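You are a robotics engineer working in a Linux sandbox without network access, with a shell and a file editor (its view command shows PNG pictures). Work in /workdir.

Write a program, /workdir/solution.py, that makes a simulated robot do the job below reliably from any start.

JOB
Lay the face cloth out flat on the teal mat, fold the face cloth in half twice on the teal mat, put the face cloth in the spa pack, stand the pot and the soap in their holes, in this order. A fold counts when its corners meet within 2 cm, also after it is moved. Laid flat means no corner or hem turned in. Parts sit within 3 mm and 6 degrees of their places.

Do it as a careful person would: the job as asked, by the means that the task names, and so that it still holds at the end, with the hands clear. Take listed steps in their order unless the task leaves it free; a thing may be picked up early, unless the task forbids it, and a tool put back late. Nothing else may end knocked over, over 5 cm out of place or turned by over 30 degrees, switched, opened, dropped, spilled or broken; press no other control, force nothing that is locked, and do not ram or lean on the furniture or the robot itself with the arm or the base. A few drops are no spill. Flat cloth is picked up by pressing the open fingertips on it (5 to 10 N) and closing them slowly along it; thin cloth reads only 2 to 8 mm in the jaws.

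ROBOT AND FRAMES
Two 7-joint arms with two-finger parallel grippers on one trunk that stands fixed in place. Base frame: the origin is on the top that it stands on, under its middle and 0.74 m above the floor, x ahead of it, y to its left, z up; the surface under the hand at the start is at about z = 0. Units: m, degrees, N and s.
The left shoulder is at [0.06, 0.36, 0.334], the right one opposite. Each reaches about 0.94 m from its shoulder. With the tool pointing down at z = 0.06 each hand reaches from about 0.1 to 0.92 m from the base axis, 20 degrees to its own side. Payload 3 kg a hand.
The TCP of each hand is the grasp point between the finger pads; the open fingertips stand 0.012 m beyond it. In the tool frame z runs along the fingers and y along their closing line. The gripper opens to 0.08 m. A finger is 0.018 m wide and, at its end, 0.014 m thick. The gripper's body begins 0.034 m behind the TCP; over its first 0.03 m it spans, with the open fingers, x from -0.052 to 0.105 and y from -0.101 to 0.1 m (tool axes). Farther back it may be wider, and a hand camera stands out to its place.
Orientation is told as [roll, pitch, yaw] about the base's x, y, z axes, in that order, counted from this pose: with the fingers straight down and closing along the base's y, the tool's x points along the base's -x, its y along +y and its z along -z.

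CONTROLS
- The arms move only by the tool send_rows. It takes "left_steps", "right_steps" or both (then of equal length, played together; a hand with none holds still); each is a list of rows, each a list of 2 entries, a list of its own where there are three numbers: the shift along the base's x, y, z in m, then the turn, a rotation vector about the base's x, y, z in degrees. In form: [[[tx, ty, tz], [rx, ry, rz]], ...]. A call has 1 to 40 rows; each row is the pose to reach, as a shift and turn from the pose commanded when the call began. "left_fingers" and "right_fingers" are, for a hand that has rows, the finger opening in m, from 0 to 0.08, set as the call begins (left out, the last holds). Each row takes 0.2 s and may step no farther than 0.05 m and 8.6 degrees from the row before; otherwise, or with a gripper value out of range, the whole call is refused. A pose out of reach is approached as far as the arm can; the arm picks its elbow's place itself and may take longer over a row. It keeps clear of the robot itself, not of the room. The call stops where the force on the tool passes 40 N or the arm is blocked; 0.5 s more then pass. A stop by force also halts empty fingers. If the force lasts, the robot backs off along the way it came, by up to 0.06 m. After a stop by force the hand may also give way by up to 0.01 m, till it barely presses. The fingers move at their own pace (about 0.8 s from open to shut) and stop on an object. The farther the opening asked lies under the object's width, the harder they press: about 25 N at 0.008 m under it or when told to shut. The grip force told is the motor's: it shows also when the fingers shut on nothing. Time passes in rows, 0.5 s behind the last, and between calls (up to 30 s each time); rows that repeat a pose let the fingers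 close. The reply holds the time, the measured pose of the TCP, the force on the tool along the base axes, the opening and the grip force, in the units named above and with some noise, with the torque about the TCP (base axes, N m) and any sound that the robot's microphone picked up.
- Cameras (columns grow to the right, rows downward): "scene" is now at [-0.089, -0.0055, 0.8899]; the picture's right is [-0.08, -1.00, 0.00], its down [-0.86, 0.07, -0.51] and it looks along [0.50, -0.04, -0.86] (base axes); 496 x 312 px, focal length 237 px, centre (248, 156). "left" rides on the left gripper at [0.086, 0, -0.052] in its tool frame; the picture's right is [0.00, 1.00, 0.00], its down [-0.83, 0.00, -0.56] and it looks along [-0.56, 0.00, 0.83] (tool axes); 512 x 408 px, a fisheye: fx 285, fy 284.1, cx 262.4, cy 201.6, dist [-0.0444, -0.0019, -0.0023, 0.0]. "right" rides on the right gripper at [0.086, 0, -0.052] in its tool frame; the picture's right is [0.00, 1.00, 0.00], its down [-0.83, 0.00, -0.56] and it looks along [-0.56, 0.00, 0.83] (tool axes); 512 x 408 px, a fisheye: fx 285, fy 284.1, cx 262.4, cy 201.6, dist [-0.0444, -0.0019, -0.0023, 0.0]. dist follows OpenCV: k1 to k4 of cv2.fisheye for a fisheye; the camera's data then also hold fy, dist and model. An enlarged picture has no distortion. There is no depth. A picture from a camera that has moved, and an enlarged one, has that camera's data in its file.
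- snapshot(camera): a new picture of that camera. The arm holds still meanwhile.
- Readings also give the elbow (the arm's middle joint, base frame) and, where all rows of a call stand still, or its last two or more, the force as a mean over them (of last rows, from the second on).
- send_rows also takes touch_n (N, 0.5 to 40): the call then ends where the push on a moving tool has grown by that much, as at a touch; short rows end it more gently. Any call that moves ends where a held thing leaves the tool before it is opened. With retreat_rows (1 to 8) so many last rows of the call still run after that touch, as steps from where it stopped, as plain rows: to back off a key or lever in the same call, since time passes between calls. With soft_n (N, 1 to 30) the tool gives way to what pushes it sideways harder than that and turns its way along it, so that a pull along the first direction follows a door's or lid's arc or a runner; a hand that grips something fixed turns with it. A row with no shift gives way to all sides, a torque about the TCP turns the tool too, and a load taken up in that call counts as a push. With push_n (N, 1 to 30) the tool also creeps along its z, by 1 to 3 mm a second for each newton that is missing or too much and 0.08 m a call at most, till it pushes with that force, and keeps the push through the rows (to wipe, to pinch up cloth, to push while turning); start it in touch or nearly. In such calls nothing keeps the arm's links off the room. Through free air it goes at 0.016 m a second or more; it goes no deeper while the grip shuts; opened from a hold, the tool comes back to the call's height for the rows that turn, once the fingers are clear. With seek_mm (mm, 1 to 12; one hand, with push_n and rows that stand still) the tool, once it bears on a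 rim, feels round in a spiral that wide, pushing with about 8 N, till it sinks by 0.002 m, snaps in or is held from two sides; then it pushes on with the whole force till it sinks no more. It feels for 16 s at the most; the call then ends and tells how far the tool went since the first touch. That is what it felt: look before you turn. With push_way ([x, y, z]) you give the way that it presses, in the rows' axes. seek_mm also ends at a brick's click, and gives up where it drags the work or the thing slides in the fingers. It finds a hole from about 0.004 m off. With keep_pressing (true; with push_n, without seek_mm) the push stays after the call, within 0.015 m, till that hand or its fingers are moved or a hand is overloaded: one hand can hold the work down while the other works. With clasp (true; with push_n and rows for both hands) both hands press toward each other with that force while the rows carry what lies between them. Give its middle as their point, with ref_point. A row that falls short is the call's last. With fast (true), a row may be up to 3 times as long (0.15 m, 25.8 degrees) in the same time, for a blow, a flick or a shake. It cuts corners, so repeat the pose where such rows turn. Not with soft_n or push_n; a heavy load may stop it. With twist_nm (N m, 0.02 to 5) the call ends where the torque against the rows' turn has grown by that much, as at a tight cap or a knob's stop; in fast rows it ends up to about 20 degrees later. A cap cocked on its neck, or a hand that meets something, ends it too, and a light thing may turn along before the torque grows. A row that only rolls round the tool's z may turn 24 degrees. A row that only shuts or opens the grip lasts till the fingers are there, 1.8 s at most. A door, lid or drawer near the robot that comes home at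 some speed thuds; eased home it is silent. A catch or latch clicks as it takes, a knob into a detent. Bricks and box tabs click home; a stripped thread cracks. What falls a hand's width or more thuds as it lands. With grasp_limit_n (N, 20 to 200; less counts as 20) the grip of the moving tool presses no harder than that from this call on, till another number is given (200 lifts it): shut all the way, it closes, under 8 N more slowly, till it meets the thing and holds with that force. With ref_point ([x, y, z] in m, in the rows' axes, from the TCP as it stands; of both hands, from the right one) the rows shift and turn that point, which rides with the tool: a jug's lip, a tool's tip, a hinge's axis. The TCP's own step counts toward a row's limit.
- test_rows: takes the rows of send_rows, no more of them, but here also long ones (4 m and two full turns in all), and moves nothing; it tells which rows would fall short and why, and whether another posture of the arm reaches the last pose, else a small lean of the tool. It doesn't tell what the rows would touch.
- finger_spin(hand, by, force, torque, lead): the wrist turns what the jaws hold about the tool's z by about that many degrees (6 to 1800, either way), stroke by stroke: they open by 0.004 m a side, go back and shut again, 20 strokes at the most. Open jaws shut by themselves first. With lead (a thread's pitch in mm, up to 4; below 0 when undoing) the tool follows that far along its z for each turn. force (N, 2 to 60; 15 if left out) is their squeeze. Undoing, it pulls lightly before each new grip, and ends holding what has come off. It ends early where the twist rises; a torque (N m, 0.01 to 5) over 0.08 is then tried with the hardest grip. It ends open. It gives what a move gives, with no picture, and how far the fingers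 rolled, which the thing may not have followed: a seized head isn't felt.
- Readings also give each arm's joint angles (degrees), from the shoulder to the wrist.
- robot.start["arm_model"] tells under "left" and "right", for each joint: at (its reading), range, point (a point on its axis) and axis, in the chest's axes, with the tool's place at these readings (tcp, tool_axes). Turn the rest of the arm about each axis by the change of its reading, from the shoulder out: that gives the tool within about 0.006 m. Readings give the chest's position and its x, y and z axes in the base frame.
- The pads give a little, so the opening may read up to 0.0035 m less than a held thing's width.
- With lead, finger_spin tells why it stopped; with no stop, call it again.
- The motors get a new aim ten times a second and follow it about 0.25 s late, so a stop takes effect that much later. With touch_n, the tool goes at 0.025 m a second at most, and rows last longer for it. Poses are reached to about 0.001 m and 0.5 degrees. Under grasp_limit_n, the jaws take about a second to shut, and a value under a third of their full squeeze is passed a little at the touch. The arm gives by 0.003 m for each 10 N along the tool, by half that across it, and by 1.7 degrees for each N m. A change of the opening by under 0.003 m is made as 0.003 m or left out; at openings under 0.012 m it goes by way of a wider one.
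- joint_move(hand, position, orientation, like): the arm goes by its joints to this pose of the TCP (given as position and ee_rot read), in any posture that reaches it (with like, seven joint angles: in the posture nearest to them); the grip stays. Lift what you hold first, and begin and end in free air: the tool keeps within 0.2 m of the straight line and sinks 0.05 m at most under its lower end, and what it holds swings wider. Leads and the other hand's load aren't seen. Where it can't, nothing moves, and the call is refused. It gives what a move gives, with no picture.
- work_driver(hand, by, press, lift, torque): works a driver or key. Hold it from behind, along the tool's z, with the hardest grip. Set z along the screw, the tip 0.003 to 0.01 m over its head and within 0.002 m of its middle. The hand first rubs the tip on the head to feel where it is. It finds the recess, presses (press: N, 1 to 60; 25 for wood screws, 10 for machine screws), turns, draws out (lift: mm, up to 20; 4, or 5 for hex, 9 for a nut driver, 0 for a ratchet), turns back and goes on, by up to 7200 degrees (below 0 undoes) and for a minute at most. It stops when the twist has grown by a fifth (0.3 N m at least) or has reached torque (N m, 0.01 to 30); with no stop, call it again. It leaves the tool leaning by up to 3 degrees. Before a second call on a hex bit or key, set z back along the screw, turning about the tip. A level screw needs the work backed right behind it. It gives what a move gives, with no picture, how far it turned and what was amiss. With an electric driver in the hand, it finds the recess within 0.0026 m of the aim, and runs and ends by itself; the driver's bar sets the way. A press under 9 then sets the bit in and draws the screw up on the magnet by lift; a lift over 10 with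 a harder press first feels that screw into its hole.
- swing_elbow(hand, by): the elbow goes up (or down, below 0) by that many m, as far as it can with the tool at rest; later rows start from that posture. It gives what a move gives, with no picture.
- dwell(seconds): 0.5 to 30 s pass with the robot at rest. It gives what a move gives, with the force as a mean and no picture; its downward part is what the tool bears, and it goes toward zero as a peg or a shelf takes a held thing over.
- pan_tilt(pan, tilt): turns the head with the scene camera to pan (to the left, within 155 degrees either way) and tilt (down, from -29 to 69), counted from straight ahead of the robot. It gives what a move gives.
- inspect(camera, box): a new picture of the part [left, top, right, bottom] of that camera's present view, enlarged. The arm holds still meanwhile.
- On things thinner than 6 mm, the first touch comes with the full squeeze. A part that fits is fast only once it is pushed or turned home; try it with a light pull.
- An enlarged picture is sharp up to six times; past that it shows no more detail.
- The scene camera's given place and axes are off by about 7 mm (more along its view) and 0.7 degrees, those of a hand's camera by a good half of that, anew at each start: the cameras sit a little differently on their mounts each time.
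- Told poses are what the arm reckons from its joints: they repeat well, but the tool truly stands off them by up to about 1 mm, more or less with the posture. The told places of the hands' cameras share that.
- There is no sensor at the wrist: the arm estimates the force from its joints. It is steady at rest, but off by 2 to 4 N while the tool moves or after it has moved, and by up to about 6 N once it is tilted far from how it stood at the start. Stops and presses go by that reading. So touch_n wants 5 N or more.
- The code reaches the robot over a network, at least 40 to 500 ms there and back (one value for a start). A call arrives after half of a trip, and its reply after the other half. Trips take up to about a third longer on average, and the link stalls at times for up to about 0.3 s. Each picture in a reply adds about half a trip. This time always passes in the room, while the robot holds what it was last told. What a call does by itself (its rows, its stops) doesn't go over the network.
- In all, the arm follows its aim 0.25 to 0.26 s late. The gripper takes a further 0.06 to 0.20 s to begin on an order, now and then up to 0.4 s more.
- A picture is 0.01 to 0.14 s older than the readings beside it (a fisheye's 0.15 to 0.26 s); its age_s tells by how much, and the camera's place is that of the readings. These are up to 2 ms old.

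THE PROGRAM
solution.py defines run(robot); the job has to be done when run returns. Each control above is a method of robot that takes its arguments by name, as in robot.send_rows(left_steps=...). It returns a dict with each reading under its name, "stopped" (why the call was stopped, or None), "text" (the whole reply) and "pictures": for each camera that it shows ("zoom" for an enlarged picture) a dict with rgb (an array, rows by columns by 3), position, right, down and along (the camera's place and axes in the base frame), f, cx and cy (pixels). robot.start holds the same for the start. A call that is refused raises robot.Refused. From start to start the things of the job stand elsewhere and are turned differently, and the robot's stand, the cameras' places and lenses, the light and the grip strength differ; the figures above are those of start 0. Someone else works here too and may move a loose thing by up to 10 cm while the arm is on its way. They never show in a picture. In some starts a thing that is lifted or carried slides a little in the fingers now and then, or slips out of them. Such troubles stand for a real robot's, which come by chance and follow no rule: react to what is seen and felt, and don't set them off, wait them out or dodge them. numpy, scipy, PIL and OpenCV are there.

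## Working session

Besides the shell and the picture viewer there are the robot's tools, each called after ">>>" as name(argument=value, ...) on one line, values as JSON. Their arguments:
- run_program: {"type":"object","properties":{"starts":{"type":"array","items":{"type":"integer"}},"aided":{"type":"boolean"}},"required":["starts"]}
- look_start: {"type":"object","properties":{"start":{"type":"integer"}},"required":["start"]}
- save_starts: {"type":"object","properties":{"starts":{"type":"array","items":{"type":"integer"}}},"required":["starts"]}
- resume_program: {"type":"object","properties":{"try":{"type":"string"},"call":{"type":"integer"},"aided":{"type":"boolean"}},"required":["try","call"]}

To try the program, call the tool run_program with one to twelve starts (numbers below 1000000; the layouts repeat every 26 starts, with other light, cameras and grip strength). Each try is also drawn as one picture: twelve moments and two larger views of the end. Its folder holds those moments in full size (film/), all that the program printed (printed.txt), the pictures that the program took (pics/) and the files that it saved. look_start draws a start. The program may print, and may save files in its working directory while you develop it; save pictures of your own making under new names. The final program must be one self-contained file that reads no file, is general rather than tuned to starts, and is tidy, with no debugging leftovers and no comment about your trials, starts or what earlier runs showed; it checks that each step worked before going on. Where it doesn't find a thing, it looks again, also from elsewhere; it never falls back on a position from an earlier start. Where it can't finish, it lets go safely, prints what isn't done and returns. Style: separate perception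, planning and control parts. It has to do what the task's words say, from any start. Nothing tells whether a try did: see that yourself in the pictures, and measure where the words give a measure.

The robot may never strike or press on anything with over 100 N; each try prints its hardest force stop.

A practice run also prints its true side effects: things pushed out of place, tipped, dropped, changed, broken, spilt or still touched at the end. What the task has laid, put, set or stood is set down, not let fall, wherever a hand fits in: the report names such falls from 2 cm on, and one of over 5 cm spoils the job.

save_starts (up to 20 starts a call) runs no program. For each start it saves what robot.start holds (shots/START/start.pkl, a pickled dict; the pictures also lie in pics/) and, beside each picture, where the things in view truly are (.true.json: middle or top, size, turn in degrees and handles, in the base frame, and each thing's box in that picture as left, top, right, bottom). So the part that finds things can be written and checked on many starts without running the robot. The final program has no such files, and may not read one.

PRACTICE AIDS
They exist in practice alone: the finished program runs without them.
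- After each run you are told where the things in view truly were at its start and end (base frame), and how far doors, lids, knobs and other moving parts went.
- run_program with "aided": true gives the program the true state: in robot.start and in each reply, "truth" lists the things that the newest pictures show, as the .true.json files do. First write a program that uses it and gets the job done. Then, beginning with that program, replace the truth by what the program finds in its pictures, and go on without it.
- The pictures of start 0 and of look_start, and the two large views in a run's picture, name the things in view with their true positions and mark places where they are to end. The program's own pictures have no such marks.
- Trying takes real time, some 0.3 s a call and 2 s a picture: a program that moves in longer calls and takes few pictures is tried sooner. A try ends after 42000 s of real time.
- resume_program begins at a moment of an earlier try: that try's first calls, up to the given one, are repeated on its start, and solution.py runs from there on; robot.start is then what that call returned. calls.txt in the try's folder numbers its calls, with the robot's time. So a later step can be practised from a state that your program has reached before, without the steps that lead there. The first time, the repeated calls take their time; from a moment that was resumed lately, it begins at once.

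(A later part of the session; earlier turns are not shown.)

```bash
cd /workdir; for d in runs/034_start*; do echo "== $d"; grep -E "VAR|STR|LAY|SETBACK" $d/log.txt | cut -c13-150; done
```

```text
== runs/034_start130
VAR fold1 3012 skew seen 0 true 0
STR held 0 g0 d25          3012 top 25 side 1 bottom [58, 6] moving [-18, 7] still [-15, 11]
STR held 15 g0 d25         3012 top 25 side 1 bottom [58, 9] moving [-18, 18] still [-10, 17]
STR held 25 g0 d25         3012 top 24 side 1 bottom [58, 10] moving [-15, 22] still [-10, 20]
STR held 35 g0 d25         3012 top 25 side 1 bottom [57, 10] moving [-10, 26] still [-5, 22]
STR held 0 g-15 d25        3012 top 25 side 1 bottom [60, 9] moving [-15, 14] still [-10, 15]
STR held 15 g0 d25         3012 top 25 side 1 bottom [59, 10] moving [-13, 17] still [-8, 18]
STR final                  3012 top 18 side 1 bottom [65, 8] moving [-11, 16] still [-8, 17]
SETBACK the fingers caught too little of the cloth
LAY let go  top 30 at [89, 102] x [-11, 0, 3, 2] u [-14, 0, 20, 1] z [3, 3, 7, 16] S 37
LAY turned  top 30 at [73, 66] x [-9, 0, -1, 2] u [-15, 0, 20, 2] z [3, 3, 7, 16] S 36
LAY ready   top 30 at [72, 66] x [-9, 0, -1, 2] u [-15, 0, 20, 2] z [3, 3, 7, 16] S 36
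LAY stowed  top 43 at [71, 52] x [-12, 0, -1, 6] u [-9, 0, 24, 3] z [7, 7, 10, 20] S 35
== runs/034_start131
VAR fold1 3012 skew seen 12 true 13
STR held 35 g0 d25         3012 top 27 side 1 bottom [58, 5] moving [-14, 27] still [-8, 26]
STR held 0 g-15 d25        3012 top 27 side 1 bottom [59, 5] moving [-12, 17] still [-17, 18]
STR held 0 g6 d25          3012 top 27 side 1 bottom [61, 4] moving [-15, 15] still [-13, 14]
STR held 25 g0 d60         3012 top 27 side 1 bottom [61, 1] moving [-10, 23] still [7, 20]
STR held -20 g0 d25        3012 top 27 side 1 bottom [61, 2] moving [-13, 8] still [-11, 9]
STR held 25 g0 d25         3012 top 28 side 1 bottom [59, 3] moving [-14, 19] still [-5, 19]
STR final                  3012 top 16 side 1 bottom [62, 10] moving [-13, 17] still [-5, 19]
LAY let go  top 35 at [76, 136] x [-8, 0, 4, -4] u [-16, 0, -7, -11] z [3, 3, 21, 24] S 18
LAY turned  top 34 at [71, 81] x [-7, 0, 5, -3] u [-16, 0, -7, -11] z [3, 3, 20, 24] S 17
LAY ready   top 34 at [70, 81] x [-7, 0, 5, -3] u [-16, 0, -7, -11] z [3, 3, 20, 24] S 17
LAY stowed  top 45 at [76, 78] x [-45, 0, 2, 0] u [-3, 0, -15, -27] z [7, 7, 16, 19] S 50
== runs/034_start132
VAR fold1 3012 skew seen 5 true 7
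STR held 25 g0 d60         3012 top 24 side 1 bottom [62, 8] moving [-6, 25] still [-6, 22]
STR held -20 g0 d25        3012 top 25 side 1 bottom [62, 2] moving [-7, 4] still [-14, 3]
STR held 0 g0 d80          3012 top 25 side 1 bottom [66, 1] moving [-1, 6] still [-10, 4]
STR held 25 g0 d-10        3012 top 24 side 1 bottom [54, 11] moving [-21, 29] still [-13, 19]
STR held 0 g0 d25          3012 top 27 side 1 bottom [64, 4] moving [-5, 12] still [-13, 8]
STR held 35 g0 d25         3012 top 25 side 1 bottom [62, 7] moving [-9, 25] still [6, 21]
STR final                  3012 top 19 side 1 bottom [66, 10] moving [-7, 23] still [6, 20]
SETBACK the fingers caught too little of the cloth
LAY let go  top 30 at [77, 110] x [0, 0, -6, -12] u [-16, 0, 5, 6] z [3, 3, 10, 16] S 25
LAY turned  top 30 at [77, 72] x [0, 0, -6, -12] u [-17, 0, 4, 5] z [3, 3, 10, 16] S 25
LAY ready   top 30 at [78, 70] x [0, 0, -6, -12] u [-17, 0, 4, 5] z [3, 3, 10, 16] S 25
LAY stowed  top 42 at [80, 73] x [-11, 0, -11, -10] u [-16, 0, 4, -9] z [7, 7, 16, 24] S 20
== runs/034_start133
VAR fold1 2301 skew seen -5 true -4
STR held 25 g0 d-10        2301 top 25 side -1 bottom [56, 9] moving [-15, 14] still [-18, 21]
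STR held 0 g0 d25          2301 top 26 side -1 bottom [63, 8] moving [-11, 12] still [-10, 13]
STR held 15 g0 d25         2301 top 26 side -1 bottom [61, 10] moving [-18, 18] still [-6, 19]
STR held 25 g0 d25         2301 top 26 side -1 bottom [61, 10] moving [-15, 19] still [-6, 20]
STR held 35 g0 d25         2301 top 27 side -1 bottom [58, 15] moving [-19, 26] still [-7, 25]
STR held 15 g0 d25         2301 top 29 side -1 bottom [63, 12] moving [-17, 21] still [-3, 19]
STR final                  2301 top 23 side -1 bottom [67, 10] moving [-12, 18] still [-3, 19]
LAY let go  top 35 at [78, 137] x [-5, 0, 1, -2] u [-16, 0, -6, -21] z [3, 3, 15, 21] S 21
LAY turned  top 35 at [75, 81] x [-5, 0, 1, -2] u [-16, 0, -6, -21] z [3, 3, 14, 21] S 21
LAY ready   top 35 at [76, 81] x [-5, 0, 1, -2] u [-16, 0, -6, -21] z [3, 3, 14, 21] S 21
LAY stowed  top 50 at [78, 74] x [-13, 0, -6, -5] u [-10, 0, -3, -20] z [7, 7, 19, 25] S 21
== runs/034_start134
SETBACK the fingers lost their hold
VAR fold1 1032 skew seen 5 true 6
STR held 25 g0 d25         1032 top 26 side 1 bottom [58, 10] moving [-17, 20] still [-10, 19]
STR held 35 g0 d25         1032 top 26 side 1 bottom [57, 6] moving [-13, 21] still [-5, 21]
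STR held 0 g-15 d25        1032 top 26 side 1 bottom [60, 6] moving [-11, 9] still [-13, 7]
STR held 0 g6 d25          1032 top 26 side 1 bottom [60, 3] moving [-11, 8] still [-16, 7]
STR held 25 g0 d60         1032 top 26 side 1 bottom [58, 5] moving [-13, 18] still [-12, 18]
STR held 25 g0 d25         1032 top 26 side 1 bottom [58, 7] moving [-13, 20] still [-11, 20]
STR final                  1032 top 20 side 1 bottom [65, 9] moving [-8, 17] still [-11, 19]
LAY let go  top 37 at [82, 133] x [-11, 0, -2, -4] u [-12, 0, -5, -20] z [3, 17, 24, 24] S 20
LAY turned  top 37 at [77, 79] x [-11, 0, -2, -4] u [-11, 0, -4, -19] z [3, 17, 23, 24] S 19
LAY ready   top 37 at [77, 80] x [-11, 0, -2, -4] u [-11, 0, -4, -19] z [3, 17, 23, 24] S 19
LAY stowed  top 42 at [79, 69] x [-21, 0, -6, -3] u [1, 0, -2, -22] z [8, 20, 26, 25] S 29
== runs/034_start135
SETBACK stopped in row 3 (right hand): the held thing left the tool; the commanded pose is now the measured one
VAR fold1 3210 skew seen 7 true 8
STR held 0 g6 d25          3210 top 25 side 1 bottom [66, 6] moving [-7, 10] still [-9, 6]
STR held 25 g0 d60         3210 top 25 side 1 bottom [63, 6] moving [-7, 6] still [-6, 7]
STR held -20 g0 d25        3210 top 25 side 1 bottom [65, 6] moving [-9, 5] still [-7, 5]
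STR held 0 g0 d80          3210 top 25 side 1 bottom [66, 4] moving [-9, 5] still [-9, 5]
STR held 25 g0 d-10        3210 top 24 side 1 bottom [42, -3] moving [-46, -12] still [-5, 9]
STR held 35 g0 d25         3210 top 25 side 1 bottom [40, -18] moving [-48, -30] still [-6, 10]
STR final                  3210 top 25 side 1 bottom [41, -7] moving [-49, -26] still [-6, 10]
LAY let go  top 35 at [76, 131] x [-6, 0, -5, -3] u [-10, 0, 20, 6] z [3, 8, 8, 28] S 30
LAY turned  top 36 at [75, 61] x [-7, 0, -3, -2] u [-9, 0, 21, 7] z [3, 8, 8, 27] S 30
LAY ready   top 36 at [76, 61] x [-7, 0, -3, -2] u [-9, 0, 21, 7] z [3, 8, 8, 27] S 30
LAY stowed  top 41 at [73, 51] x [-6, 0, -3, 1] u [-10, 0, 23, 7] z [7, 11, 10, 31] S 33
== runs/034_start136
SETBACK the fingers lost their hold
VAR fold1 1230 skew seen 4 true 4
STR held 0 g0 d80          1230 top 27 side 1 bottom [61, 9] moving [-11, 9] still [-13, 11]
STR held 25 g0 d-10        1230 top 27 side 1 bottom [63, 10] moving [0, 16] still [-5, 16]
STR held 0 g0 d25          1230 top 26 side 1 bottom [61, 12] moving [-10, 13] still [-14, 14]
STR held 15 g0 d25         1230 top 27 side 1 bottom [63, 10] moving [-5, 17] still [-6, 16]
STR held 25 g0 d25         1230 top 27 side 1 bottom [62, 9] moving [1, 17] still [-2, 17]
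STR held 15 g0 d25         1230 top 26 side 1 bottom [63, 10] moving [-6, 18] still [-5, 17]
STR final                  1230 top 17 side 1 bottom [63, 9] moving [-5, 17] still [-4, 17]
LAY let go  top 38 at [70, 134] x [-5, 0, 11, 8] u [-17, 0, -7, -7] z [3, 3, 10, 17] S 19
LAY turned  top 38 at [67, 79] x [-5, 0, 11, 8] u [-17, 0, -7, -6] z [3, 3, 10, 17] S 19
LAY ready   top 38 at [67, 78] x [-5, 0, 11, 8] u [-17, 0, -7, -6] z [3, 3, 10, 17] S 19
LAY stowed  top 42 at [63, 76] x [-12, 0, 10, 21] u [-10, 0, -13, -32] z [7, 7, 14, 13] S 39
== runs/034_start137
VAR fold1 3012 skew seen -1 true -1
STR held 15 g0 d25         3012 top 26 side 1 bottom [62, 3] moving [-12, 11] still [-2, 12]
STR held 25 g0 d25         3012 top 25 side 1 bottom [58, 9] moving [-15, 17] still [-8, 21]
STR held 35 g0 d25         3012 top 26 side 1 bottom [43, -1] moving [-34, -1] still [-14, 22]
STR held 0 g-15 d25        3012 top 25 side 1 bottom [63, 4] moving [-8, 7] still [-12, 10]
STR held 0 g6 d25          3012 top 25 side 1 bottom [63, 2] moving [-11, 4] still [-11, 8]
STR held 25 g0 d25         3012 top 26 side 1 bottom [58, 7] moving [-15, 12] still [-12, 19]
STR final                  3012 top 18 side 1 bottom [63, 8] moving [-13, 13] still [-10, 18]
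SETBACK the fingers caught too little of the cloth
LAY let go  top 47 at [85, 111] x [-11, 0, 4, -4] u [-12, 0, -47, -65] z [3, 3, 37, 26] S 65
LAY turned  top 46 at [69, 73] x [-11, 0, 6, -1] u [-12, 0, -44, -67] z [3, 3, 37, 26] S 67
LAY ready   top 46 at [69, 73] x [-11, 0, 6, 0] u [-12, 0, -44, -67] z [3, 3, 37, 26] S 67
== runs/034_start138
VAR fold1 3012 skew seen -3 true -1
STR held 0 g-15 d25        3012 top 25 side 1 bottom [63, 0] moving [-6, 3] still [-13, 4]
STR held 0 g6 d25          3012 top 25 side 1 bottom [63, -1] moving [-11, 3] still [-13, 5]
STR held 25 g0 d60         3012 top 26 side 1 bottom [60, 1] moving [-7, 11] still [2, 13]
STR held -20 g0 d25        3012 top 26 side 1 bottom [61, 0] moving [-11, 2] still [-14, 2]
STR held 0 g0 d80          3012 top 25 side 1 bottom [65, -1] moving [-7, 4] still [-11, 3]
STR held 35 g0 d25         3012 top 26 side 1 bottom [60, 5] moving [-13, 22] still [1, 20]
STR final                  3012 top 17 side 1 bottom [65, 9] moving [-10, 18] still [-1, 19]
SETBACK the fingers caught too little of the cloth
SETBACK the fingers caught too little of the cloth
SETBACK the fingers do not catch both layers
== runs/034_start139
VAR fold1 3012 skew seen 7 true 7
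STR held -20 g0 d25        3012 top 25 side 1 bottom [57, 3] moving [-19, 1] still [-14, 2]
STR held 0 g0 d80          3012 top 25 side 1 bottom [61, 2] moving [-14, 3] still [-9, 3]
STR held 25 g0 d-10        3012 top 26 side 1 bottom [56, 12] moving [-19, 19] still [-9, 23]
STR held 0 g0 d25          3012 top 28 side 1 bottom [62, 7] moving [-9, 11] still [-12, 10]
STR held 15 g0 d25         3012 top 25 side 1 bottom [59, 9] moving [-16, 17] still [-8, 17]
STR held 15 g0 d25         3012 top 25 side 1 bottom [59, 9] moving [-17, 18] still [-7, 17]
STR final                  3012 top 18 side 1 bottom [65, 7] moving [-12, 15] still [-8, 16]
SETBACK the fingers caught too little of the cloth
LAY let go  top 36 at [80, 128] x [-9, 0, 0, -10] u [-16, 0, 4, 1] z [3, 3, 11, 19] S 22
LAY turned  top 36 at [76, 73] x [-9, 0, 0, -10] u [-16, 0, 4, 1] z [3, 3, 11, 19] S 22
LAY ready   top 36 at [76, 72] x [-9, 0, 0, -10] u [-16, 0, 4, 1] z [3, 3, 11, 19] S 22
LAY stowed  top 41 at [77, 73] x [-26, 0, -5, -8] u [-8, 0, -1, -13] z [7, 7, 17, 24] S 27
== runs/034_start140
VAR fold1 3012 skew seen 8 true 6
STR held 0 g0 d25          3012 top 25 side 1 bottom [63, 3] moving [-11, 6] still [-11, 5]
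STR held 15 g0 d25         3012 top 26 side 1 bottom [61, 7] moving [-13, 14] still [-9, 15]
STR held 25 g0 d25         3012 top 25 side 1 bottom [59, 8] moving [-14, 11] still [-14, 20]
STR held 35 g0 d25         3012 top 26 side 1 bottom [57, 9] moving [-16, 17] still [-14, 22]
STR held 0 g-15 d25        3012 top 25 side 1 bottom [61, 7] moving [-11, 10] still [-12, 10]
STR held 25 g0 d25         3012 top 25 side 1 bottom [58, 8] moving [-15, 13] still [-13, 18]
STR final                  3012 top 17 side 1 bottom [64, 8] moving [-12, 13] still [-12, 18]
SETBACK the fingers caught too little of the cloth
LAY let go  top 47 at [87, 111] x [-13, 0, 1, -6] u [-9, 0, -47, -69] z [3, 3, 42, 30] S 69
LAY turned  top 51 at [71, 68] x [-13, 0, 0, -2] u [-10, 0, -11, -65] z [3, 3, 51, 29] S 65
LAY ready   top 51 at [71, 68] x [-13, 0, 0, -2] u [-10, 0, -11, -65] z [3, 3, 51, 29] S 65
== runs/034_start142
VAR fold1 3012 skew seen 0 true 2
STR held 35 g0 d25         3012 top 25 side 1 bottom [58, 6] moving [-12, 17] still [-13, 16]
STR held 0 g-15 d25        3012 top 26 side 1 bottom [63, 3] moving [-8, 8] still [-11, 9]
STR held 0 g6 d25          3012 top 26 side 1 bottom [63, 3] moving [-10, 6] still [-10, 6]
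STR held 25 g0 d60         3012 top 25 side 1 bottom [61, 5] moving [-11, 16] still [-10, 15]
STR held -20 g0 d25        3012 top 26 side 1 bottom [62, 2] moving [-9, 2] still [-14, 1]
STR held 35 g0 d25         3012 top 25 side 1 bottom [57, 5] moving [-15, 13] still [-13, 14]
STR final                  3012 top 17 side 1 bottom [62, 6] moving [-11, 11] still [-12, 14]
SETBACK the fingers caught too little of the cloth
LAY let go  top 46 at [87, 109] x [-13, 0, 3, -9] u [-6, 0, -19, -49] z [3, 3, 44, 41] S 50
LAY turned  top 49 at [71, 66] x [-13, 0, -1, -4] u [-8, 0, 2, -34] z [3, 3, 48, 48] S 36
LAY ready   top 49 at [71, 66] x [-13, 0, -1, -3] u [-8, 0, 2, -34] z [3, 3, 48, 48] S 36
LAY stowed  top 45 at [81, 51] x [-17, 0, -16, -6] u [9, 0, 35, 1] z [7, 7, 10, 25] S 39
```

```bash
cd /workdir; cat src/x31.py | sed -n 12,60p; for d in runs/031_start*; do echo "== $d"; grep -E "VAR (stow|fold2)|LAY" $d/log.txt | cut -c13-130; done
```

```text
    return S
_brush = ClothWork.brush
def x_brush(self, strip, side):
    if not DEV['brush']: return
    self.arms.rise(['left'], 0.045); self.arms.look('left')
    if true('face cloth'): log_square('before', strip.frame, side)
    self.arms.move(brushing_path(strip, side), 0.02, 0.01)
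ClothWork.brush = x_brush
def x_carry_out(self):
    n, A, LO = min(DEV['start'] % 26, 11), self.arms, self.lookout; turn = -1; rng = np.random.default_rng(DEV['start'])
    combos = [(a, i) for a in (0.0, 0.015, 0.03, 0.045) for i in (0.036, 0.046, 0.058)]; count = 0
    while A.state['t'] < 440 and turn < 5:
        turn += 1; k = n + turn * 5
        try:
            flat = self.flatten(LO.cloth(self.site)[0] if turn else None)
            c = own(); d = c[:, :2] - c[:, :2].mean(0); f = lambda a, b: int(np.argmax(d @ (a, b)))
            order = DEV['order'] = [f(-1, -1), f(1, -1), f(1, 1), f(-1, 1)]; name = ''.join(map(str, order))
            side = 1 if skew(flat[1]) > -0.0025 else -1
            biases = (-0.003, 0.0035); lean = (30, 45, 60)[k % 3]
            say('VAR fold1', name, 'skew seen', mm(skew(flat[1])), 'true', mm(skew(c[:, :2])), 'lean', lean)
            strip = self.fold_once(*flat, biases[::side], lean)
            br, tr, tl, bl = own()[order][:, :2]; M = strip.frame.axes; e = {1: M @ (bl - tl), -1: M @ (br - tr)}
            say('STR %s lean %d top %2d side %d moving %s still %s' % (name, lean, true('face cloth')['top_z'] * 1000, side, mm(e[side] * (1, side)), mm(e[-side] * (1, side))))
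            if strip.outline.size[0] < 0.28 or max(map(length, e.values())) > 0.05: raise Setback('strip spoilt')
            DEV['layers'] = order[::side]; DEV['brush'] = (k // 3) % 3 != 2; say('VAR fold2 brush', DEV['brush'])
            square = self.fold_twice(strip, side); S = log_square('turned', square.frame, side)
            LO.corners(square, {'left': -side})
            for rep in range(12):
                if S > 0.04 or A.state['t'] > 600 or (rep == 3 and A.state['t'] < 400): break
                along, inset = combos[(n + count * 5) % 12]; slew = 0.025 * rng.integers(2); count += 1
                if rep == 0:
                    self.pack = LO.pack(); square = LO.stack(square.frame.centre, square.frame.yaw, 4)
                say('VAR stow rep', rep, 'along', mm(along), 'inset', mm(inset), 'slew', mm(slew), 'side', side)
                square = self.stow(square, side, along, inset, slew); S = log_square('stowed', square.frame, side); LO.corners(square, {'left': -side})
        except Setback:
            self.set_down()
ClothWork.carry_out = x_carry_out
PartWork.carry_out = lambda self: None
== runs/031_start78
VAR fold2 brush True
LAY before top 45 x [-12, 0, -8, 37] u [-5, 0, -2, -201] z [3, 7, 19, 3] S 204
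LAY turned top 45 x [-12, 0, -8, 32] u [-5, 0, -2, -202] z [3, 7, 19, 3] S 204
VAR fold2 brush True
== runs/031_start79
VAR fold2 brush True
LAY before top 41 x [-10, 0, -6, -11] u [5, 0, 21, -6] z [4, 10, 17, 26] S 27
LAY turned top 41 x [-10, 0, -5, -11] u [6, 0, 21, -5] z [4, 10, 17, 26] S 27
VAR stow rep 0 along 0 inset 46 slew 0 side -1
LAY stowed top 46 x [-5, 0, 0, -7] u [6, 0, 23, -9] z [8, 12, 15, 31] S 33
VAR stow rep 1 along 30 inset 36 slew 25 side -1
LAY stowed top 48 x [0, 0, 3, -5] u [5, 0, 24, -3] z [8, 13, 11, 29] S 28
VAR stow rep 2 along 45 inset 58 slew 25 side -1
LAY stowed top 61 x [-6, 0, 3, 5] u [4, 0, 32, 2] z [7, 10, 7, 22] S 33
VAR fold2 brush False
LAY turned top 50 x [-6, 0, -2, -12] u [-12, 0, -61, -83] z [3, 6, 46, 27] S 84
== runs/031_start80
VAR fold2 brush True
LAY before top 39 x [2, 0, -3, 3] u [-5, 0, 1, -21] z [3, 8, 14, 23] S 23
LAY turned top 39 x [2, 0, -3, 3] u [-5, 0, 1, -21] z [3, 8, 14, 23] S 23
VAR stow rep 0 along 0 inset 58 slew 25 side 1
LAY stowed top 57 x [-2, 0, -6, 5] u [-3, 0, 1, -19] z [7, 12, 18, 23] S 23
VAR stow rep 1 along 30 inset 46 slew 25 side 1
LAY stowed top 64 x [-2, 0, -10, -1] u [-5, 0, 3, -21] z [7, 13, 18, 31] S 25
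VAR stow rep 2 along 0 inset 36 slew 0 side 1
LAY stowed top 63 x [-3, 0, -8, 1] u [-1, 0, -2, -17] z [7, 12, 18, 27] S 17
VAR fold2 brush False
LAY turned top 51 x [-6, 0, 2, -10] u [-11, 0, 11, -60] z [3, 8, 19, 49] S 72
== runs/031_start81
VAR fold2 brush True
LAY before top 40 x [-6, 0, -1, 1] u [-7, 0, 3, -11] z [3, 8, 13, 21] S 14
LAY turned top 40 x [-6, 0, -1, 1] u [-7, 0, 3, -11] z [3, 8, 13, 21] S 14
VAR stow rep 0 along 15 inset 36 slew 0 side -1
LAY stowed top 50 x [-10, 0, -7, -7] u [-1, 0, 9, -2] z [7, 11, 18, 26] S 11
VAR stow rep 1 along 30 inset 58 slew 0 side -1
LAY stowed top 63 x [-8, 0, -3, -1] u [11, 0, 11, 2] z [7, 9, 13, 27] S 13
VAR stow rep 2 along 0 inset 46 slew 0 side -1
LAY stowed top 66 x [-15, 0, -6, -3] u [5, 0, 8, -3] z [7, 13, 18, 38] S 16
VAR fold2 brush False
LAY turned top 42 x [-8, 0, 2, -5] u [-10, 0, 2, -6] z [3, 8, 20, 23] S 16
== runs/031_start82
VAR fold2 brush True
LAY before top 41 x [-13, 0, -7, -6] u [-4, 0, 7, -16] z [3, 3, 17, 21] S 23
LAY turned top 41 x [-13, 0, -7, -6] u [-4, 0, 7, -16] z [3, 3, 17, 21] S 23
VAR stow rep 0 along 15 inset 46 slew 25 side 1
LAY stowed top 50 x [-13, 0, -10, -7] u [0, 0, 13, -15] z [7, 7, 22, 24] S 28
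VAR stow rep 1 along 45 inset 36 slew 25 side 1
LAY stowed top 54 x [-12, 0, -15, -14] u [1, 0, 16, -12] z [7, 8, 22, 25] S 28
VAR stow rep 2 along 0 inset 58 slew 25 side 1
LAY stowed top 55 x [-10, 0, -10, -4] u [-1, 0, 5, -27] z [7, 7, 26, 25] S 32
== runs/031_start83
VAR fold2 brush True
LAY before top 36 x [-12, 0, 2, 12] u [-4, 0, 15, -4] z [3, 3, 8, 16] S 24
LAY turned top 36 x [-12, 0, 3, 12] u [-3, 0, 15, -5] z [3, 3, 8, 17] S 24
VAR stow rep 0 along 15 inset 58 slew 25 side 1
LAY stowed top 52 x [-16, 0, -4, 3] u [5, 0, 22, 6] z [7, 7, 11, 20] S 23
VAR stow rep 1 along 45 inset 46 slew 0 side 1
LAY stowed top 57 x [-17, 0, -2, 3] u [4, 0, 20, 6] z [7, 7, 11, 20] S 22
VAR stow rep 2 along 15 inset 36 slew 25 side 1
LAY stowed top 58 x [-16, 0, -4, 0] u [6, 0, 24, 10] z [7, 7, 10, 20] S 25
VAR fold2 brush True
LAY before top 37 x [-8, 0, 6, -6] u [-14, 0, 11, 7] z [3, 4, 10, 19] S 29
LAY turned top 37 x [-8, 0, 6, -6] u [-14, 0, 11, 7] z [3, 4, 10, 19] S 29
VAR stow rep 0 along 30 inset 58 slew 0 side -1
LAY stowed top 52 x [-16, 0, -3, -10] u [-11, 0, 17, 11] z [7, 7, 15, 25] S 31
VAR stow rep 1 along 0 inset 46 slew 0 side -1
LAY stowed top 56 x [-15, 0, -2, -16] u [-16, 0, 15, 15] z [7, 7, 12, 21] S 34
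VAR stow rep 2 along 30 inset 36 slew 25 side -1
LAY stowed top 63 x [-22, 0, 0, -12] u [-20, 0, 15, 20] z [7, 7, 12, 26] S 41
== runs/031_start84
VAR fold2 brush False
LAY turned top 36 x [-6, 0, -4, -7] u [4, 0, 12, -5] z [5, 10, 19, 21] S 18
VAR stow rep 0 along 30 inset 36 slew 25 side 1
LAY stowed top 40 x [4, 0, -7, -13] u [-1, 0, 7, -11] z [9, 15, 24, 25] S 20
VAR stow rep 1 along 45 inset 58 slew 25 side 1
LAY stowed top 50 x [10, 0, -5, -19] u [-7, 0, 4, -6] z [8, 14, 23, 25] S 28
VAR stow rep 2 along 15 inset 46 slew 0 side 1
LAY stowed top 59 x [7, 0, -5, -14] u [-3, 0, 2, -6] z [9, 14, 23, 26] S 22
VAR fold2 brush True
LAY before top 37 x [18, 0, 14, 6] u [-24, 0, -11, -7] z [3, 3, 7, 16] S 29
LAY turned top 37 x [17, 0, 14, 6] u [-24, 0, -11, -7] z [3, 3, 7, 16] S 29
VAR stow rep 0 along 45 inset 36 slew 25 side 1
LAY stowed top 52 x [9, 0, 4, 1] u [-24, 0, -15, -10] z [7, 7, 17, 21] S 26
== runs/031_start85
VAR fold2 brush True
LAY before top 45 x [-4, 0, -4, -10] u [-14, 0, -2, -14] z [3, 5, 15, 22] S 17
LAY turned top 45 x [-5, 0, -4, -11] u [-14, 0, -2, -14] z [3, 5, 15, 22] S 17
== runs/031_start86
VAR fold2 brush False
LAY turned top 37 x [-8, 0, 4, -1] u [-4, 0, 15, -27] z [3, 8, 14, 19] S 42
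VAR fold2 brush True
== runs/031_start87
VAR fold2 brush True
LAY before top 47 x [2, 0, -4, -10] u [-9, 0, 8, -12] z [3, 8, 15, 21] S 21
LAY turned top 47 x [2, 0, -4, -10] u [-9, 0, 8, -12] z [3, 8, 15, 21] S 21
VAR stow rep 0 along 45 inset 36 slew 25 side 1
LAY stowed top 51 x [3, 0, -5, -8] u [-3, 0, 5, -19] z [7, 12, 20, 25] S 24
VAR stow rep 1 along 0 inset 58 slew 25 side 1
LAY stowed top 51 x [-1, 0, -9, -9] u [8, 0, 5, -15] z [7, 13, 20, 25] S 25
VAR stow rep 2 along 30 inset 46 slew 0 side 1
LAY stowed top 55 x [-7, 0, -13, -5] u [12, 0, 7, -20] z [7, 13, 20, 26] S 32
VAR fold2 brush True
LAY before top 36 x [-7, 0, 3, 7] u [-4, 0, 16, 1] z [3, 8, 12, 25] S 22
LAY turned top 36 x [-7, 0, 4, 7] u [-4, 0, 16, 1] z [3, 8, 12, 25] S 22
VAR stow rep 0 along 0 inset 36 slew 25 side 1
LAY stowed top 42 x [-12, 0, -4, 5] u [4, 0, 21, 6] z [7, 12, 16, 28] S 21
VAR stow rep 1 along 15 inset 58 slew 25 side 1
LAY stowed top 53 x [-10, 0, -2, 5] u [-6, 0, 23, 12] z [7, 11, 13, 26] S 30
VAR stow rep 2 along 45 inset 46 slew 0 side 1
LAY stowed top 59 x [-13, 0, -3, 5] u [-4, 0, 20, 9] z [7, 12, 15, 27] S 26
== runs/031_start88
VAR fold2 brush True
LAY before top 44 x [-11, 0, 0, -11] u [-7, 0, 4, -19] z [3, 8, 16, 20] S 25
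LAY turned top 44 x [-11, 0, 0, -11] u [-7, 0, 4, -19] z [3, 8, 16, 20] S 25
VAR stow rep 0 along 45 inset 46 slew 25 side 1
LAY stowed top 55 x [-18, 0, 1, -2] u [-7, 0, 3, -21] z [7, 7, 19, 23] S 24
VAR stow rep 1 along 15 inset 36 slew 0 side 1
LAY stowed top 56 x [-15, 0, 0, 1] u [-5, 0, 5, -22] z [7, 9, 19, 28] S 27
VAR stow rep 2 along 30 inset 58 slew 25 side 1
LAY stowed top 65 x [-21, 0, 2, -3] u [-29, 0, 9, -12] z [7, 7, 12, 24] S 44
VAR fold2 brush False
VAR fold2 brush True
LAY before top 41 x [-5, 0, -6, 2] u [-9, 0, 6, -9] z [3, 7, 14, 18] S 17
LAY turned top 41 x [-6, 0, -6, 1] u [-9, 0, 6, -9] z [3, 7, 14, 18] S 17
VAR stow rep 0 along 0 inset 46 slew 25 side 1
LAY stowed top 45 x [-18, 0, -6, 2] u [2, 0, 2, -16] z [8, 8, 18, 22] S 27
VAR stow rep 1 along 30 inset 36 slew 25 side 1
LAY stowed top 56 x [-19, 0, -9, 2] u [12, 0, 4, -19] z [9, 8, 19, 21] S 37
VAR stow rep 2 along 45 inset 58 slew 25 side 1
LAY stowed top 43 x [-27, 0, -10, 7] u [35, 0, 11, -12] z [11, 8, 17, 18] S 58
== runs/031_start90
VAR fold2 brush True
LAY before top 56 x [7, 0, -1, -1] u [-7, 0, 7, -17] z [3, 9, 15, 21] S 24
LAY turned top 56 x [7, 0, -1, -1] u [-7, 0, 7, -17] z [3, 9, 15, 21] S 24
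VAR stow rep 0 along 45 inset 58 slew 25 side 1
LAY stowed top 56 x [1, 0, -3, 1] u [-3, 0, 5, -19] z [7, 12, 19, 25] S 24
VAR stow rep 1 along 15 inset 46 slew 0 side 1
LAY stowed top 60 x [3, 0, -5, -1] u [-3, 0, 4, -17] z [7, 12, 19, 28] S 21
VAR stow rep 2 along 45 inset 36 slew 0 side 1
LAY stowed top 63 x [5, 0, -3, -5] u [-5, 0, 1, -25] z [7, 13, 20, 24] S 27
VAR fold2 brush False
LAY turned top 30 x [-13, 0, -1, -2] u [-6, 0, 13, -3] z [3, 8, 17, 22] S 22
VAR stow rep 0 along 0 inset 58 slew 25 side -1
LAY stowed top 53 x [-12, 0, 1, 0] u [-3, 0, 12, -4] z [7, 12, 20, 25] S 20
VAR stow rep 1 along 30 inset 46 slew 0 side -1
LAY stowed top 62 x [-19, 0, 1, 0] u [7, 0, 13, -9] z [9, 8, 19, 23] S 24
VAR stow rep 2 along 0 inset 36 slew 25 side -1
LAY stowed top 60 x [-18, 0, -1, -2] u [4, 0, 12, -2] z [8, 9, 20, 25] S 19
VAR stow rep 3 along 15 inset 58 slew 0 side -1
LAY stowed top 56 x [-20, 0, -4, 2] u [3, 0, 15, -7] z [8, 9, 14, 32] S 24
VAR stow rep 4 along 45 inset 46 slew 0 side -1
LAY stowed top 62 x [-30, 0, -3, 9] u [-11, 0, 13, -23] z [7, 24, 30, 53] S 42
```

```bash
cd /workdir; cat tools/stacks.py; python3 tools/stacks.py 34 'LAY (ready|stowed)' 6; grep -h "END real" runs/034_start*/log.txt
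```

```text
"""stacks.py RUN PATTERN [cols]: plan views of the zooms at log lines matching the pattern, with true corners."""
import sys,re; sys.path.insert(0,'/workdir/tools')
from off import *
ims=[]
for R in runs(int(sys.argv[1])):
    for n,l in R.lines(sys.argv[2]):
        r=[r for r in R.rec if r['n']<=n and r['control']=='inspect'][-1]; t=tru(r,'face cloth')
        if not t: continue
        c=np.array(t['centre'][:2]); im,px=plan(R.view(r),c,0.105,0.0007,0.018)
        im=np.clip((im.astype(float)-40)*1.35,0,255).astype(np.uint8)
        for i,q in enumerate(t['own_corners']): cv2.circle(im,px(q),2,(0,255,255),-1); cv2.putText(im,'%d'%i,px(q),0,0.4,(0,255,255),1)
        m=re.search(r'SPREAD (\d+)',l); cv2.putText(im,'%d:%d %s'%(R.start,n,m.group(1) if m else ''),(3,14),0,0.5,(255,255,255),1); ims.append(im)
k=int(sys.argv[3]) if len(sys.argv)>3 else 6
ims+=[np.zeros_like(ims[0])]*(-len(ims)%k)
cv2.imwrite('/workdir/view/m.png',np.vstack([np.hstack(ims[i:i+k]) for i in range(0,len(ims),k)]))
 210  347.1 END real 3026 s
 222  357.1 END real 3215 s
 219  354.3 END real 3179 s
 218  431.7 END real 3647 s
 269  547.8 END real 4765 s
 222  338.7 END real 3135 s
 245  459.9 END real 4274 s
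 198  325.4 END real 2903 s
 140  219.2 END real 2248 s
 215  350.3 END real 3092 s
 182  281.2 END real 2567 s
 214  338.8 END real 2957 s
```

View /workdir/view/m.png

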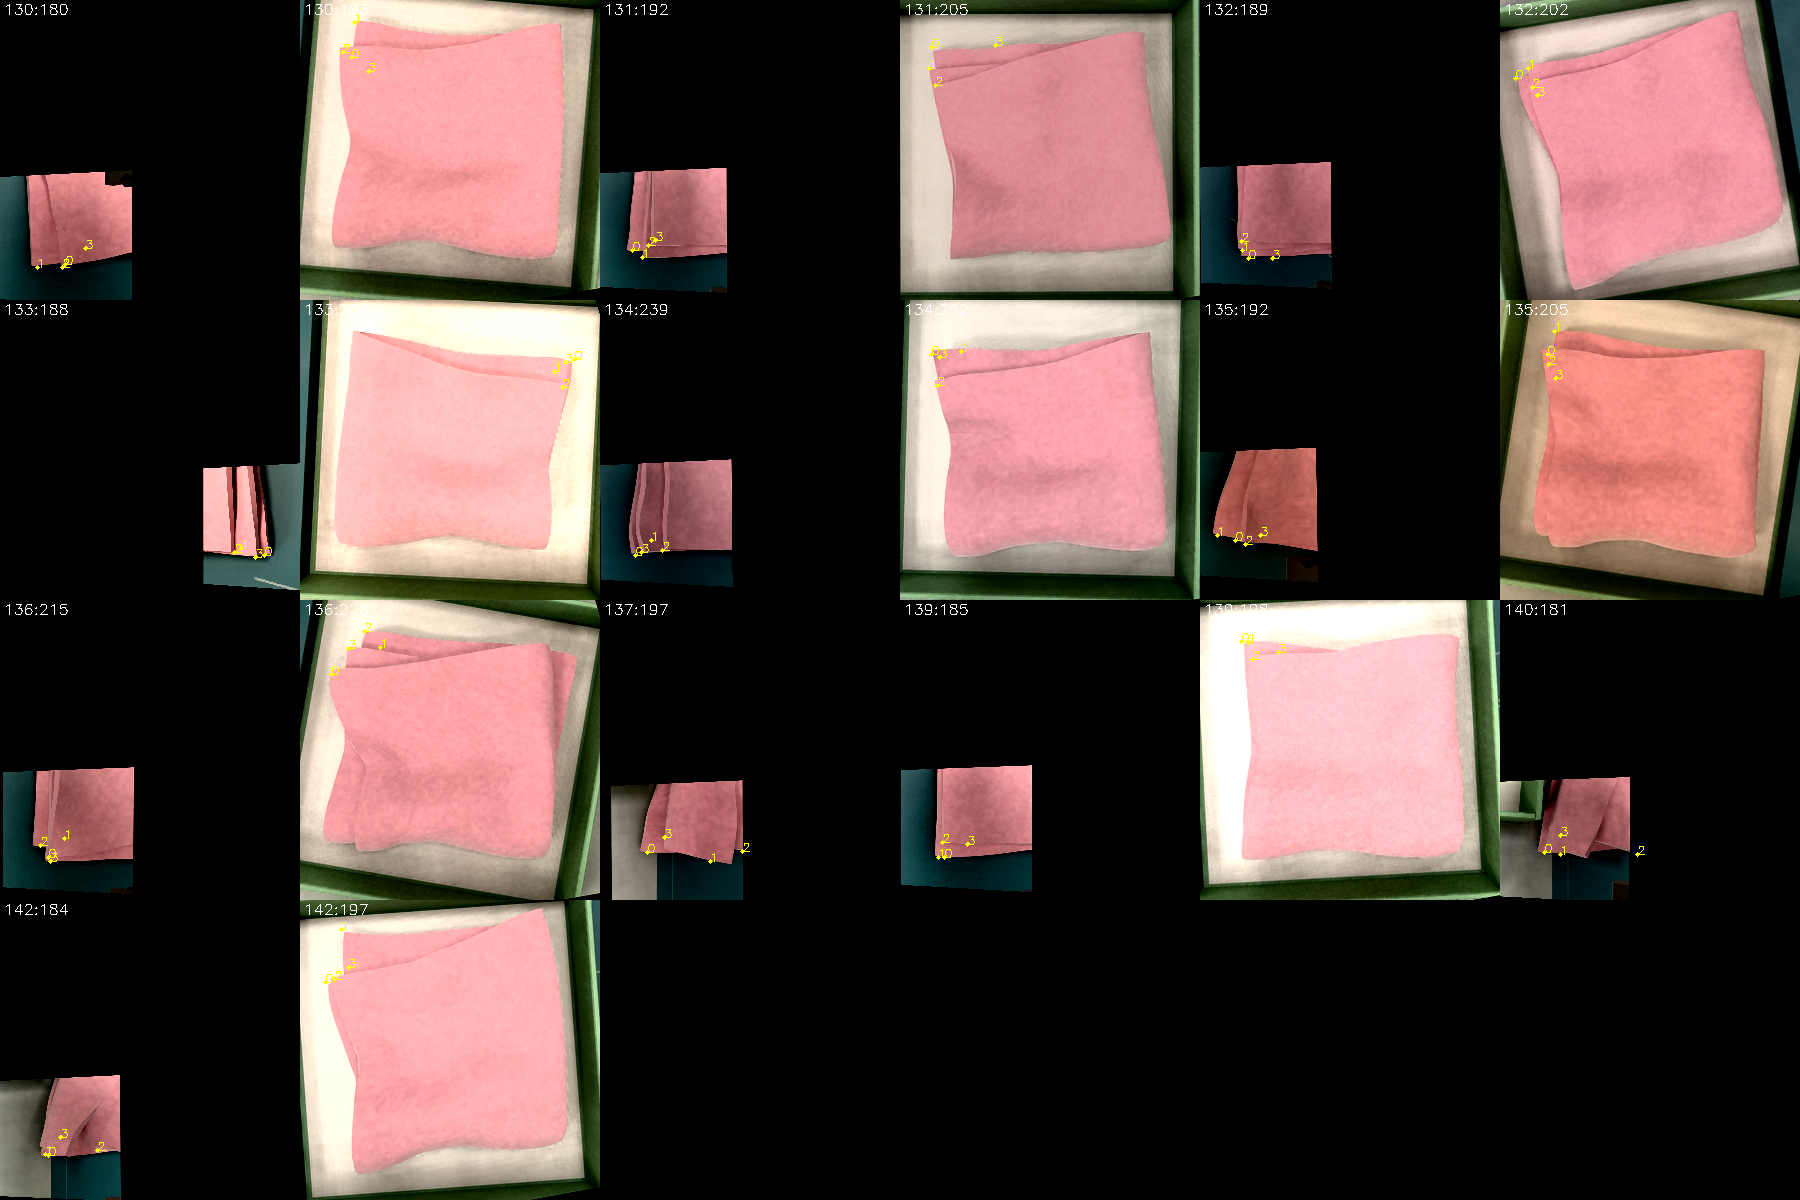

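```bash
cd /workdir; for d in runs/034_start* runs/032_start* runs/031_start* runs/027_start*; do python3 - $d <<'EOF'
import sys,re
L=open(sys.argv[1]+'/log.txt').read().split('\n'); last=''
for i,l in enumerate(L):
    if 'STR' in l: last=re.search(r'(\d{4}) .*moving (\[.*?\]) still (\[.*?\])',l[12:]).groups()
    if '>> fold_twice' in l:
        g=[re.search(r'\[(.*?)\] (w\S+ g\S+)',m).groups() for m in L[i+1:i+7] if 'gather' in m]
        r=next((m[12:] for m in L[i+1:i+16] if re.search('LAY (let go|before|turned)',m)),'')
        print(sys.argv[1][5:].replace('_start',':'),*last,[(a.split(',')[-1],b) for a,b in g][:2],re.sub(r'.*?x \[','x [',r)[:60])
EOF
done
```

```text
034:130 3012 [-11, 16] [-8, 17] [(' 18', 'w6.8 g16'), (' 19', 'w8.2 g39')] x [-11, 0, 3, 2] u [-14, 0, 20, 1] z [3, 3, 7, 16] S 37
034:131 3012 [-13, 17] [-5, 19] [(' 18', 'w9.2 g40')] x [-8, 0, 4, -4] u [-16, 0, -7, -11] z [3, 3, 21, 24] S 18
034:132 3012 [-7, 23] [6, 20] [(' 18', 'w6.2 g25'), (' 19', 'w7.7 g38')] x [0, 0, -6, -12] u [-16, 0, 5, 6] z [3, 3, 10, 16] S 25
034:133 2301 [-12, 18] [-3, 19] [(' 18', 'w9.7 g27')] x [-5, 0, 1, -2] u [-16, 0, -6, -21] z [3, 3, 15, 21] S 21
034:134 1032 [-8, 17] [-11, 19] [(' 18', 'w9.0 g32')] x [-11, 0, -2, -4] u [-12, 0, -5, -20] z [3, 17, 24, 24] S 2
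034:135 3210 [-49, -26] [-6, 10] [(' 19', 'w9.5 g29')] x [-6, 0, -5, -3] u [-10, 0, 20, 6] z [3, 8, 8, 28] S 30
034:136 1230 [-5, 17] [-4, 17] [(' 18', 'w8.3 g10')] x [-5, 0, 11, 8] u [-17, 0, -7, -7] z [3, 3, 10, 17] S 19
034:137 3012 [-13, 13] [-10, 18] [(' 18', 'w6.9 g18'), (' 18', 'w8.0 g37')] x [-11, 0, 4, -4] u [-12, 0, -47, -65] z [3, 3, 37, 26] S 65
034:138 3012 [-10, 18] [-1, 19] [(' 17', 'w6.0 g29'), (' 17', 'w7.0 g17')] 
034:139 3012 [-12, 15] [-8, 16] [(' 18', 'w7.2 g20'), (' 18', 'w7.8 g17')] x [-9, 0, 0, -10] u [-16, 0, 4, 1] z [3, 3, 11, 19] S 22
034:140 3012 [-12, 13] [-12, 18] [(' 18', 'w6.3 g19'), (' 18', 'w8.1 g26')] x [-13, 0, 1, -6] u [-9, 0, -47, -69] z [3, 3, 42, 30] S 69
034:142 3012 [-11, 11] [-12, 14] [(' 18', 'w7.0 g18'), (' 18', 'w8.4 g19')] x [-13, 0, 3, -9] u [-6, 0, -19, -49] z [3, 3, 44, 41] S 50
032:104 3012 [-26, 15] [-7, 14] [(' 18', 'w9.1 g38')] x [-8, 0, -1, -28] u [-13, 0, -1, -9] z [3, 5, 16, 21] S 29
032:105 3012 [-12, 5] [-11, 5] [(' 18', 'w8.3 g38')] x [-11, 0, 3, -9] u [-4, 0, 0, -72] z [3, 5, 16, 47] S 73
032:106 3012 [-8, 8] [-10, 6] [(' 18', 'w8.0 g45')] x [-11, 0, 0, -4] u [-6, 0, 4, -76] z [3, 6, 14, 32] S 80
032:107 3012 [-11, 4] [-12, 4] [(' 18', 'w8.4 g36')] x [-10, 0, 1, -3] u [-3, 0, 1, -16] z [3, 5, 14, 21] S 17
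032:108 3012 [-6, 8] [-11, 7] [(' 18', 'w7.9 g33')] x [-11, 0, 7, 6] u [-7, 0, 2, -10] z [3, 5, 14, 19] S 20
032:109 2301 [-10, 8] [-13, 9] [(' 18', 'w8.4 g34')] x [-12, 0, 1, -2] u [-7, 0, -5, -18] z [3, 3, 20, 22] S 18
032:110 3012 [-7, 4] [-11, 6] [(' 18', 'w8.5 g44')] x [-11, 0, 14, 2] u [-5, 0, -61, -79] z [3, 4, 36, 29] S 79
032:112 0321 [-6, 8] [-12, 7] [(' 18', 'w10.9 g19')] x [-12, 0, -1, -5] u [-7, 0, 0, -26] z [3, 8, 14, 30] S 26
032:113 3012 [-8, 6] [-11, 8] [(' 17', 'w8.0 g41')] x [-12, 0, 3, -2] u [-7, 0, -1, -76] z [3, 5, 14, 37] S 76
032:114 3012 [-9, 6] [-10, 9] [(' 18', 'w10.3 g26')] x [-12, 0, 0, -8] u [-7, 0, 1, -79] z [3, 4, 16, 37] S 80
032:116 3012 [-8, 6] [-12, 7] [(' 17', 'w7.7 g42')] x [-12, 0, 2, 0] u [-6, 0, -4, -19] z [3, 3, 20, 23] S 19
031:78 1230 [-11, 6] [-12, 6] [(' 19', 'w7.7 g14')] x [-12, 0, -8, 37] u [-5, 0, -2, -201] z [3, 7, 19, 3] S 204
031:78 0321 [1, 4] [-12, 3] [(' 18', 'w6.8 g25')] 
031:79 1230 [-12, -1] [-10, -4] [(' 18', 'w10.2 g39')] x [-10, 0, -6, -11] u [5, 0, 21, -6] z [4, 10, 17, 26] S 27
031:79 2301 [-11, 11] [-7, 12] [(' 18', 'w8.3 g22')] x [-6, 0, -2, -12] u [-12, 0, -61, -83] z [3, 6, 46, 27] S 8
031:80 1230 [6, 10] [2, 7] [(' 19', 'w9.4 g27')] x [2, 0, -3, 3] u [-5, 0, 1, -21] z [3, 8, 14, 23] S 23
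031:80 2103 [-10, 10] [-6, 12] [(' 18', 'w9.0 g27')] x [-6, 0, 2, -10] u [-11, 0, 11, -60] z [3, 8, 19, 49] S 72
031:81 0123 [-9, 12] [-5, 6] [(' 18', 'w7.8 g17')] x [-6, 0, -1, 1] u [-7, 0, 3, -11] z [3, 8, 13, 21] S 14
031:81 0123 [-6, 12] [-9, 11] [(' 18', 'w8.7 g18')] x [-8, 0, 2, -5] u [-10, 0, 2, -6] z [3, 8, 20, 23] S 16
031:82 1230 [-4, 7] [-13, 4] [(' 19', 'w9.5 g37')] x [-13, 0, -7, -6] u [-4, 0, 7, -16] z [3, 3, 17, 21] S 23
031:83 1230 [6, 4] [-13, 7] [(' 18', 'w8.3 g25')] x [-12, 0, 2, 12] u [-4, 0, 15, -4] z [3, 3, 8, 16] S 24
031:83 0321 [-9, 12] [-7, 15] [(' 18', 'w7.9 g18')] x [-8, 0, 6, -6] u [-14, 0, 11, 7] z [3, 4, 10, 19] S 29
031:84 0123 [-7, 0] [-5, -3] [(' 18', 'w8.6 g36')] x [-6, 0, -4, -7] u [4, 0, 12, -5] z [5, 10, 19, 21] S 18
031:84 3012 [-13, 22] [20, 27] [(' 19', 'w7.6 g9')] x [18, 0, 14, 6] u [-24, 0, -11, -7] z [3, 3, 7, 16] S 29
031:85 1230 [-9, 15] [-4, 13] [(' 18', 'w12.0 g24')] x [-4, 0, -4, -10] u [-14, 0, -2, -14] z [3, 5, 15, 22] S 17
031:86 1230 [-20, 4] [-9, 4] [(' 18', 'w7.6 g21')] x [-8, 0, 4, -1] u [-4, 0, 15, -27] z [3, 8, 14, 19] S 42
031:86 3210 [0, 7] [-1, 6] [(' 18', 'w7.1 g15')] 
031:87 1230 [-10, 8] [2, 10] [(' 18', 'w8.5 g30')] x [2, 0, -4, -10] u [-9, 0, 8, -12] z [3, 8, 15, 21] S 21
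031:87 3210 [0, 5] [-6, 4] [(' 18', 'w11.5 g27')] x [-7, 0, 3, 7] u [-4, 0, 16, 1] z [3, 8, 12, 25] S 22
031:88 1230 [-19, 6] [-11, 9] [(' 19', 'w8.6 g41')] x [-11, 0, 0, -11] u [-7, 0, 4, -19] z [3, 8, 16, 20] S 25
031:88 3012 [-11, 10] [-10, 12] [(' 18', 'w6.2 g30'), (' 19', 'w2.7 g41')] 
031:88 3012 [2, 7] [-4, 11] [(' 18', 'w8.6 g27')] x [-5, 0, -6, 2] u [-9, 0, 6, -9] z [3, 7, 14, 18] S 17
031:90 1230 [-7, 10] [9, 9] [(' 19', 'w10.1 g30')] x [7, 0, -1, -1] u [-7, 0, 7, -17] z [3, 9, 15, 21] S 24
031:90 2103 [-5, 6] [-14, 6] [(' 18', 'w8.8 g32')] x [-13, 0, -1, -2] u [-6, 0, 13, -3] z [3, 8, 17, 22] S 22
027:52 2301 [-9, 9] [-6, 11] [(' 18', 'w9.2 g21')] x [-7, 0, -1, -8] u [-11, 0, -1, -9] z [3, 6, 13, 22] S 13
027:52 2103 [-7, 9] [-18, 28] [(' 18', 'w8.7 g19')] x [-4, 0, -4, -18] u [-11, 0, 2, -70] z [3, 10, 23, 47] S 73
027:53 1230 [-9, 5] [-15, 3] [(' 19', 'w9.9 g31')] x [-15, 0, -1, -9] u [-4, 0, 2, -16] z [3, 3, 20, 23] S 20
027:53 0321 [-13, 11] [-13, 8] [(' 18', 'w11.0 g32')] x [-13, 0, -1, -9] u [-8, 0, -7, -30] z [3, 6, 23, 32] S 31
027:54 1230 [-8, 4] [-10, 2] [(' 19', 'w10.6 g26')] x [-10, 0, -3, -7] u [-2, 0, 2, -18] z [3, 6, 18, 25] S 20
027:55 1230 [-14, 6] [-12, 4] [(' 18', 'w11.0 g28')] x [-12, 0, -1, -8] u [-4, 0, -8, -29] z [3, 7, 13, 20] S 30
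027:56 1230 [-10, 10] [-14, 5] [(' 19', 'w8.3 g36')] x [-15, 0, -3, -9] u [-4, 0, -2, -20] z [3, 3, 16, 21] S 22
027:56 0123 [-13, 12] [-9, 11] [(' 18', 'w7.0 g31')] 
027:57 1230 [-6, 13] [1, 12] [(' 18', 'w8.0 g23')] x [0, 0, -5, -10] u [-12, 0, -9, -30] z [3, 5, 15, 26] S 31
027:57 1032 [-9, 6] [-10, 8] [(' 18', 'w8.4 g28')] x [-9, 0, -2, -8] u [-8, 0, -7, -16] z [3, 8, 15, 22] S 18
027:58 3012 [-12, 11] [-17, 12] [(' 18', 'w7.8 g17')] x [-16, 0, -5, -11] u [-10, 0, -2, -11] z [3, 5, 12, 21] S 1
027:58 2301 [-6, 12] [5, 15] [(' 18', 'w8.1 g41')] x [4, 0, 3, -4] u [-15, 0, 5, -12] z [3, 6, 19, 22] S 19
027:59 2301 [-10, 7] [-13, 11] [(' 18', 'w8.6 g28')] x [-13, 0, -4, -12] u [-9, 0, -1, -11] z [3, 3, 14, 24] S 16
027:59 3210 [-10, 9] [-9, 8] [(' 18', 'w9.6 g31')] x [-9, 0, 1, -6] u [-9, 0, -5, -24] z [3, 9, 19, 28] S 25
027:60 2103 [-6, 4] [-13, 7] [(' 18', 'w8.9 g30')] x [-13, 0, -1, -13] u [-6, 0, 2, -62] z [3, 9, 17, 50] S 65
027:60 0321 [-9, 11] [1, 10] [(' 18', 'w10.1 g29')] x [0, 0, -3, -8] u [-10, 0, 3, -7] z [3, 8, 22, 23] S 13
027:60 2103 [-9, 10] [-12, 11] [(' 18', 'w8.2 g27')] x [-12, 0, -1, -17] u [-10, 0, 0, -76] z [3, 9, 16, 50] S 78
027:61 1230 [-9, 10] [-9, 9] [(' 18', 'w10.6 g26')] x [-10, 0, -4, -11] u [-9, 0, -2, -23] z [3, 8, 14, 21] S 25
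027:61 0321 [-8, 8] [-13, 6] [(' 18', 'w8.0 g29')] x [-14, 0, 2, -5] u [-5, 0, 13, -4] z [3, 3, 15, 24] S 24
027:62 1230 [-5, 16] [1, 12] [(' 18', 'w8.9 g19')] x [0, 0, -6, -11] u [-9, 0, -2, -16] z [3, 6, 13, 23] S 20
027:62 1032 [-10, 11] [-11, 12] [(' 18', 'w8.4 g20')] x [-11, 0, -2, -9] u [-11, 0, -7, -12] z [3, 11, 16, 22] S 1
027:64 1230 [-8, 9] [-6, 9] [(' 18', 'w7.0 g18'), (' 19', 'w7.0 g16')] 
027:64 1230 [-9, 12] [-5, 10] [(' 18', 'w9.0 g26')] x [-5, 0, -8, -20] u [-10, 0, -12, -25] z [3, 7, 17, 22] S 3
```

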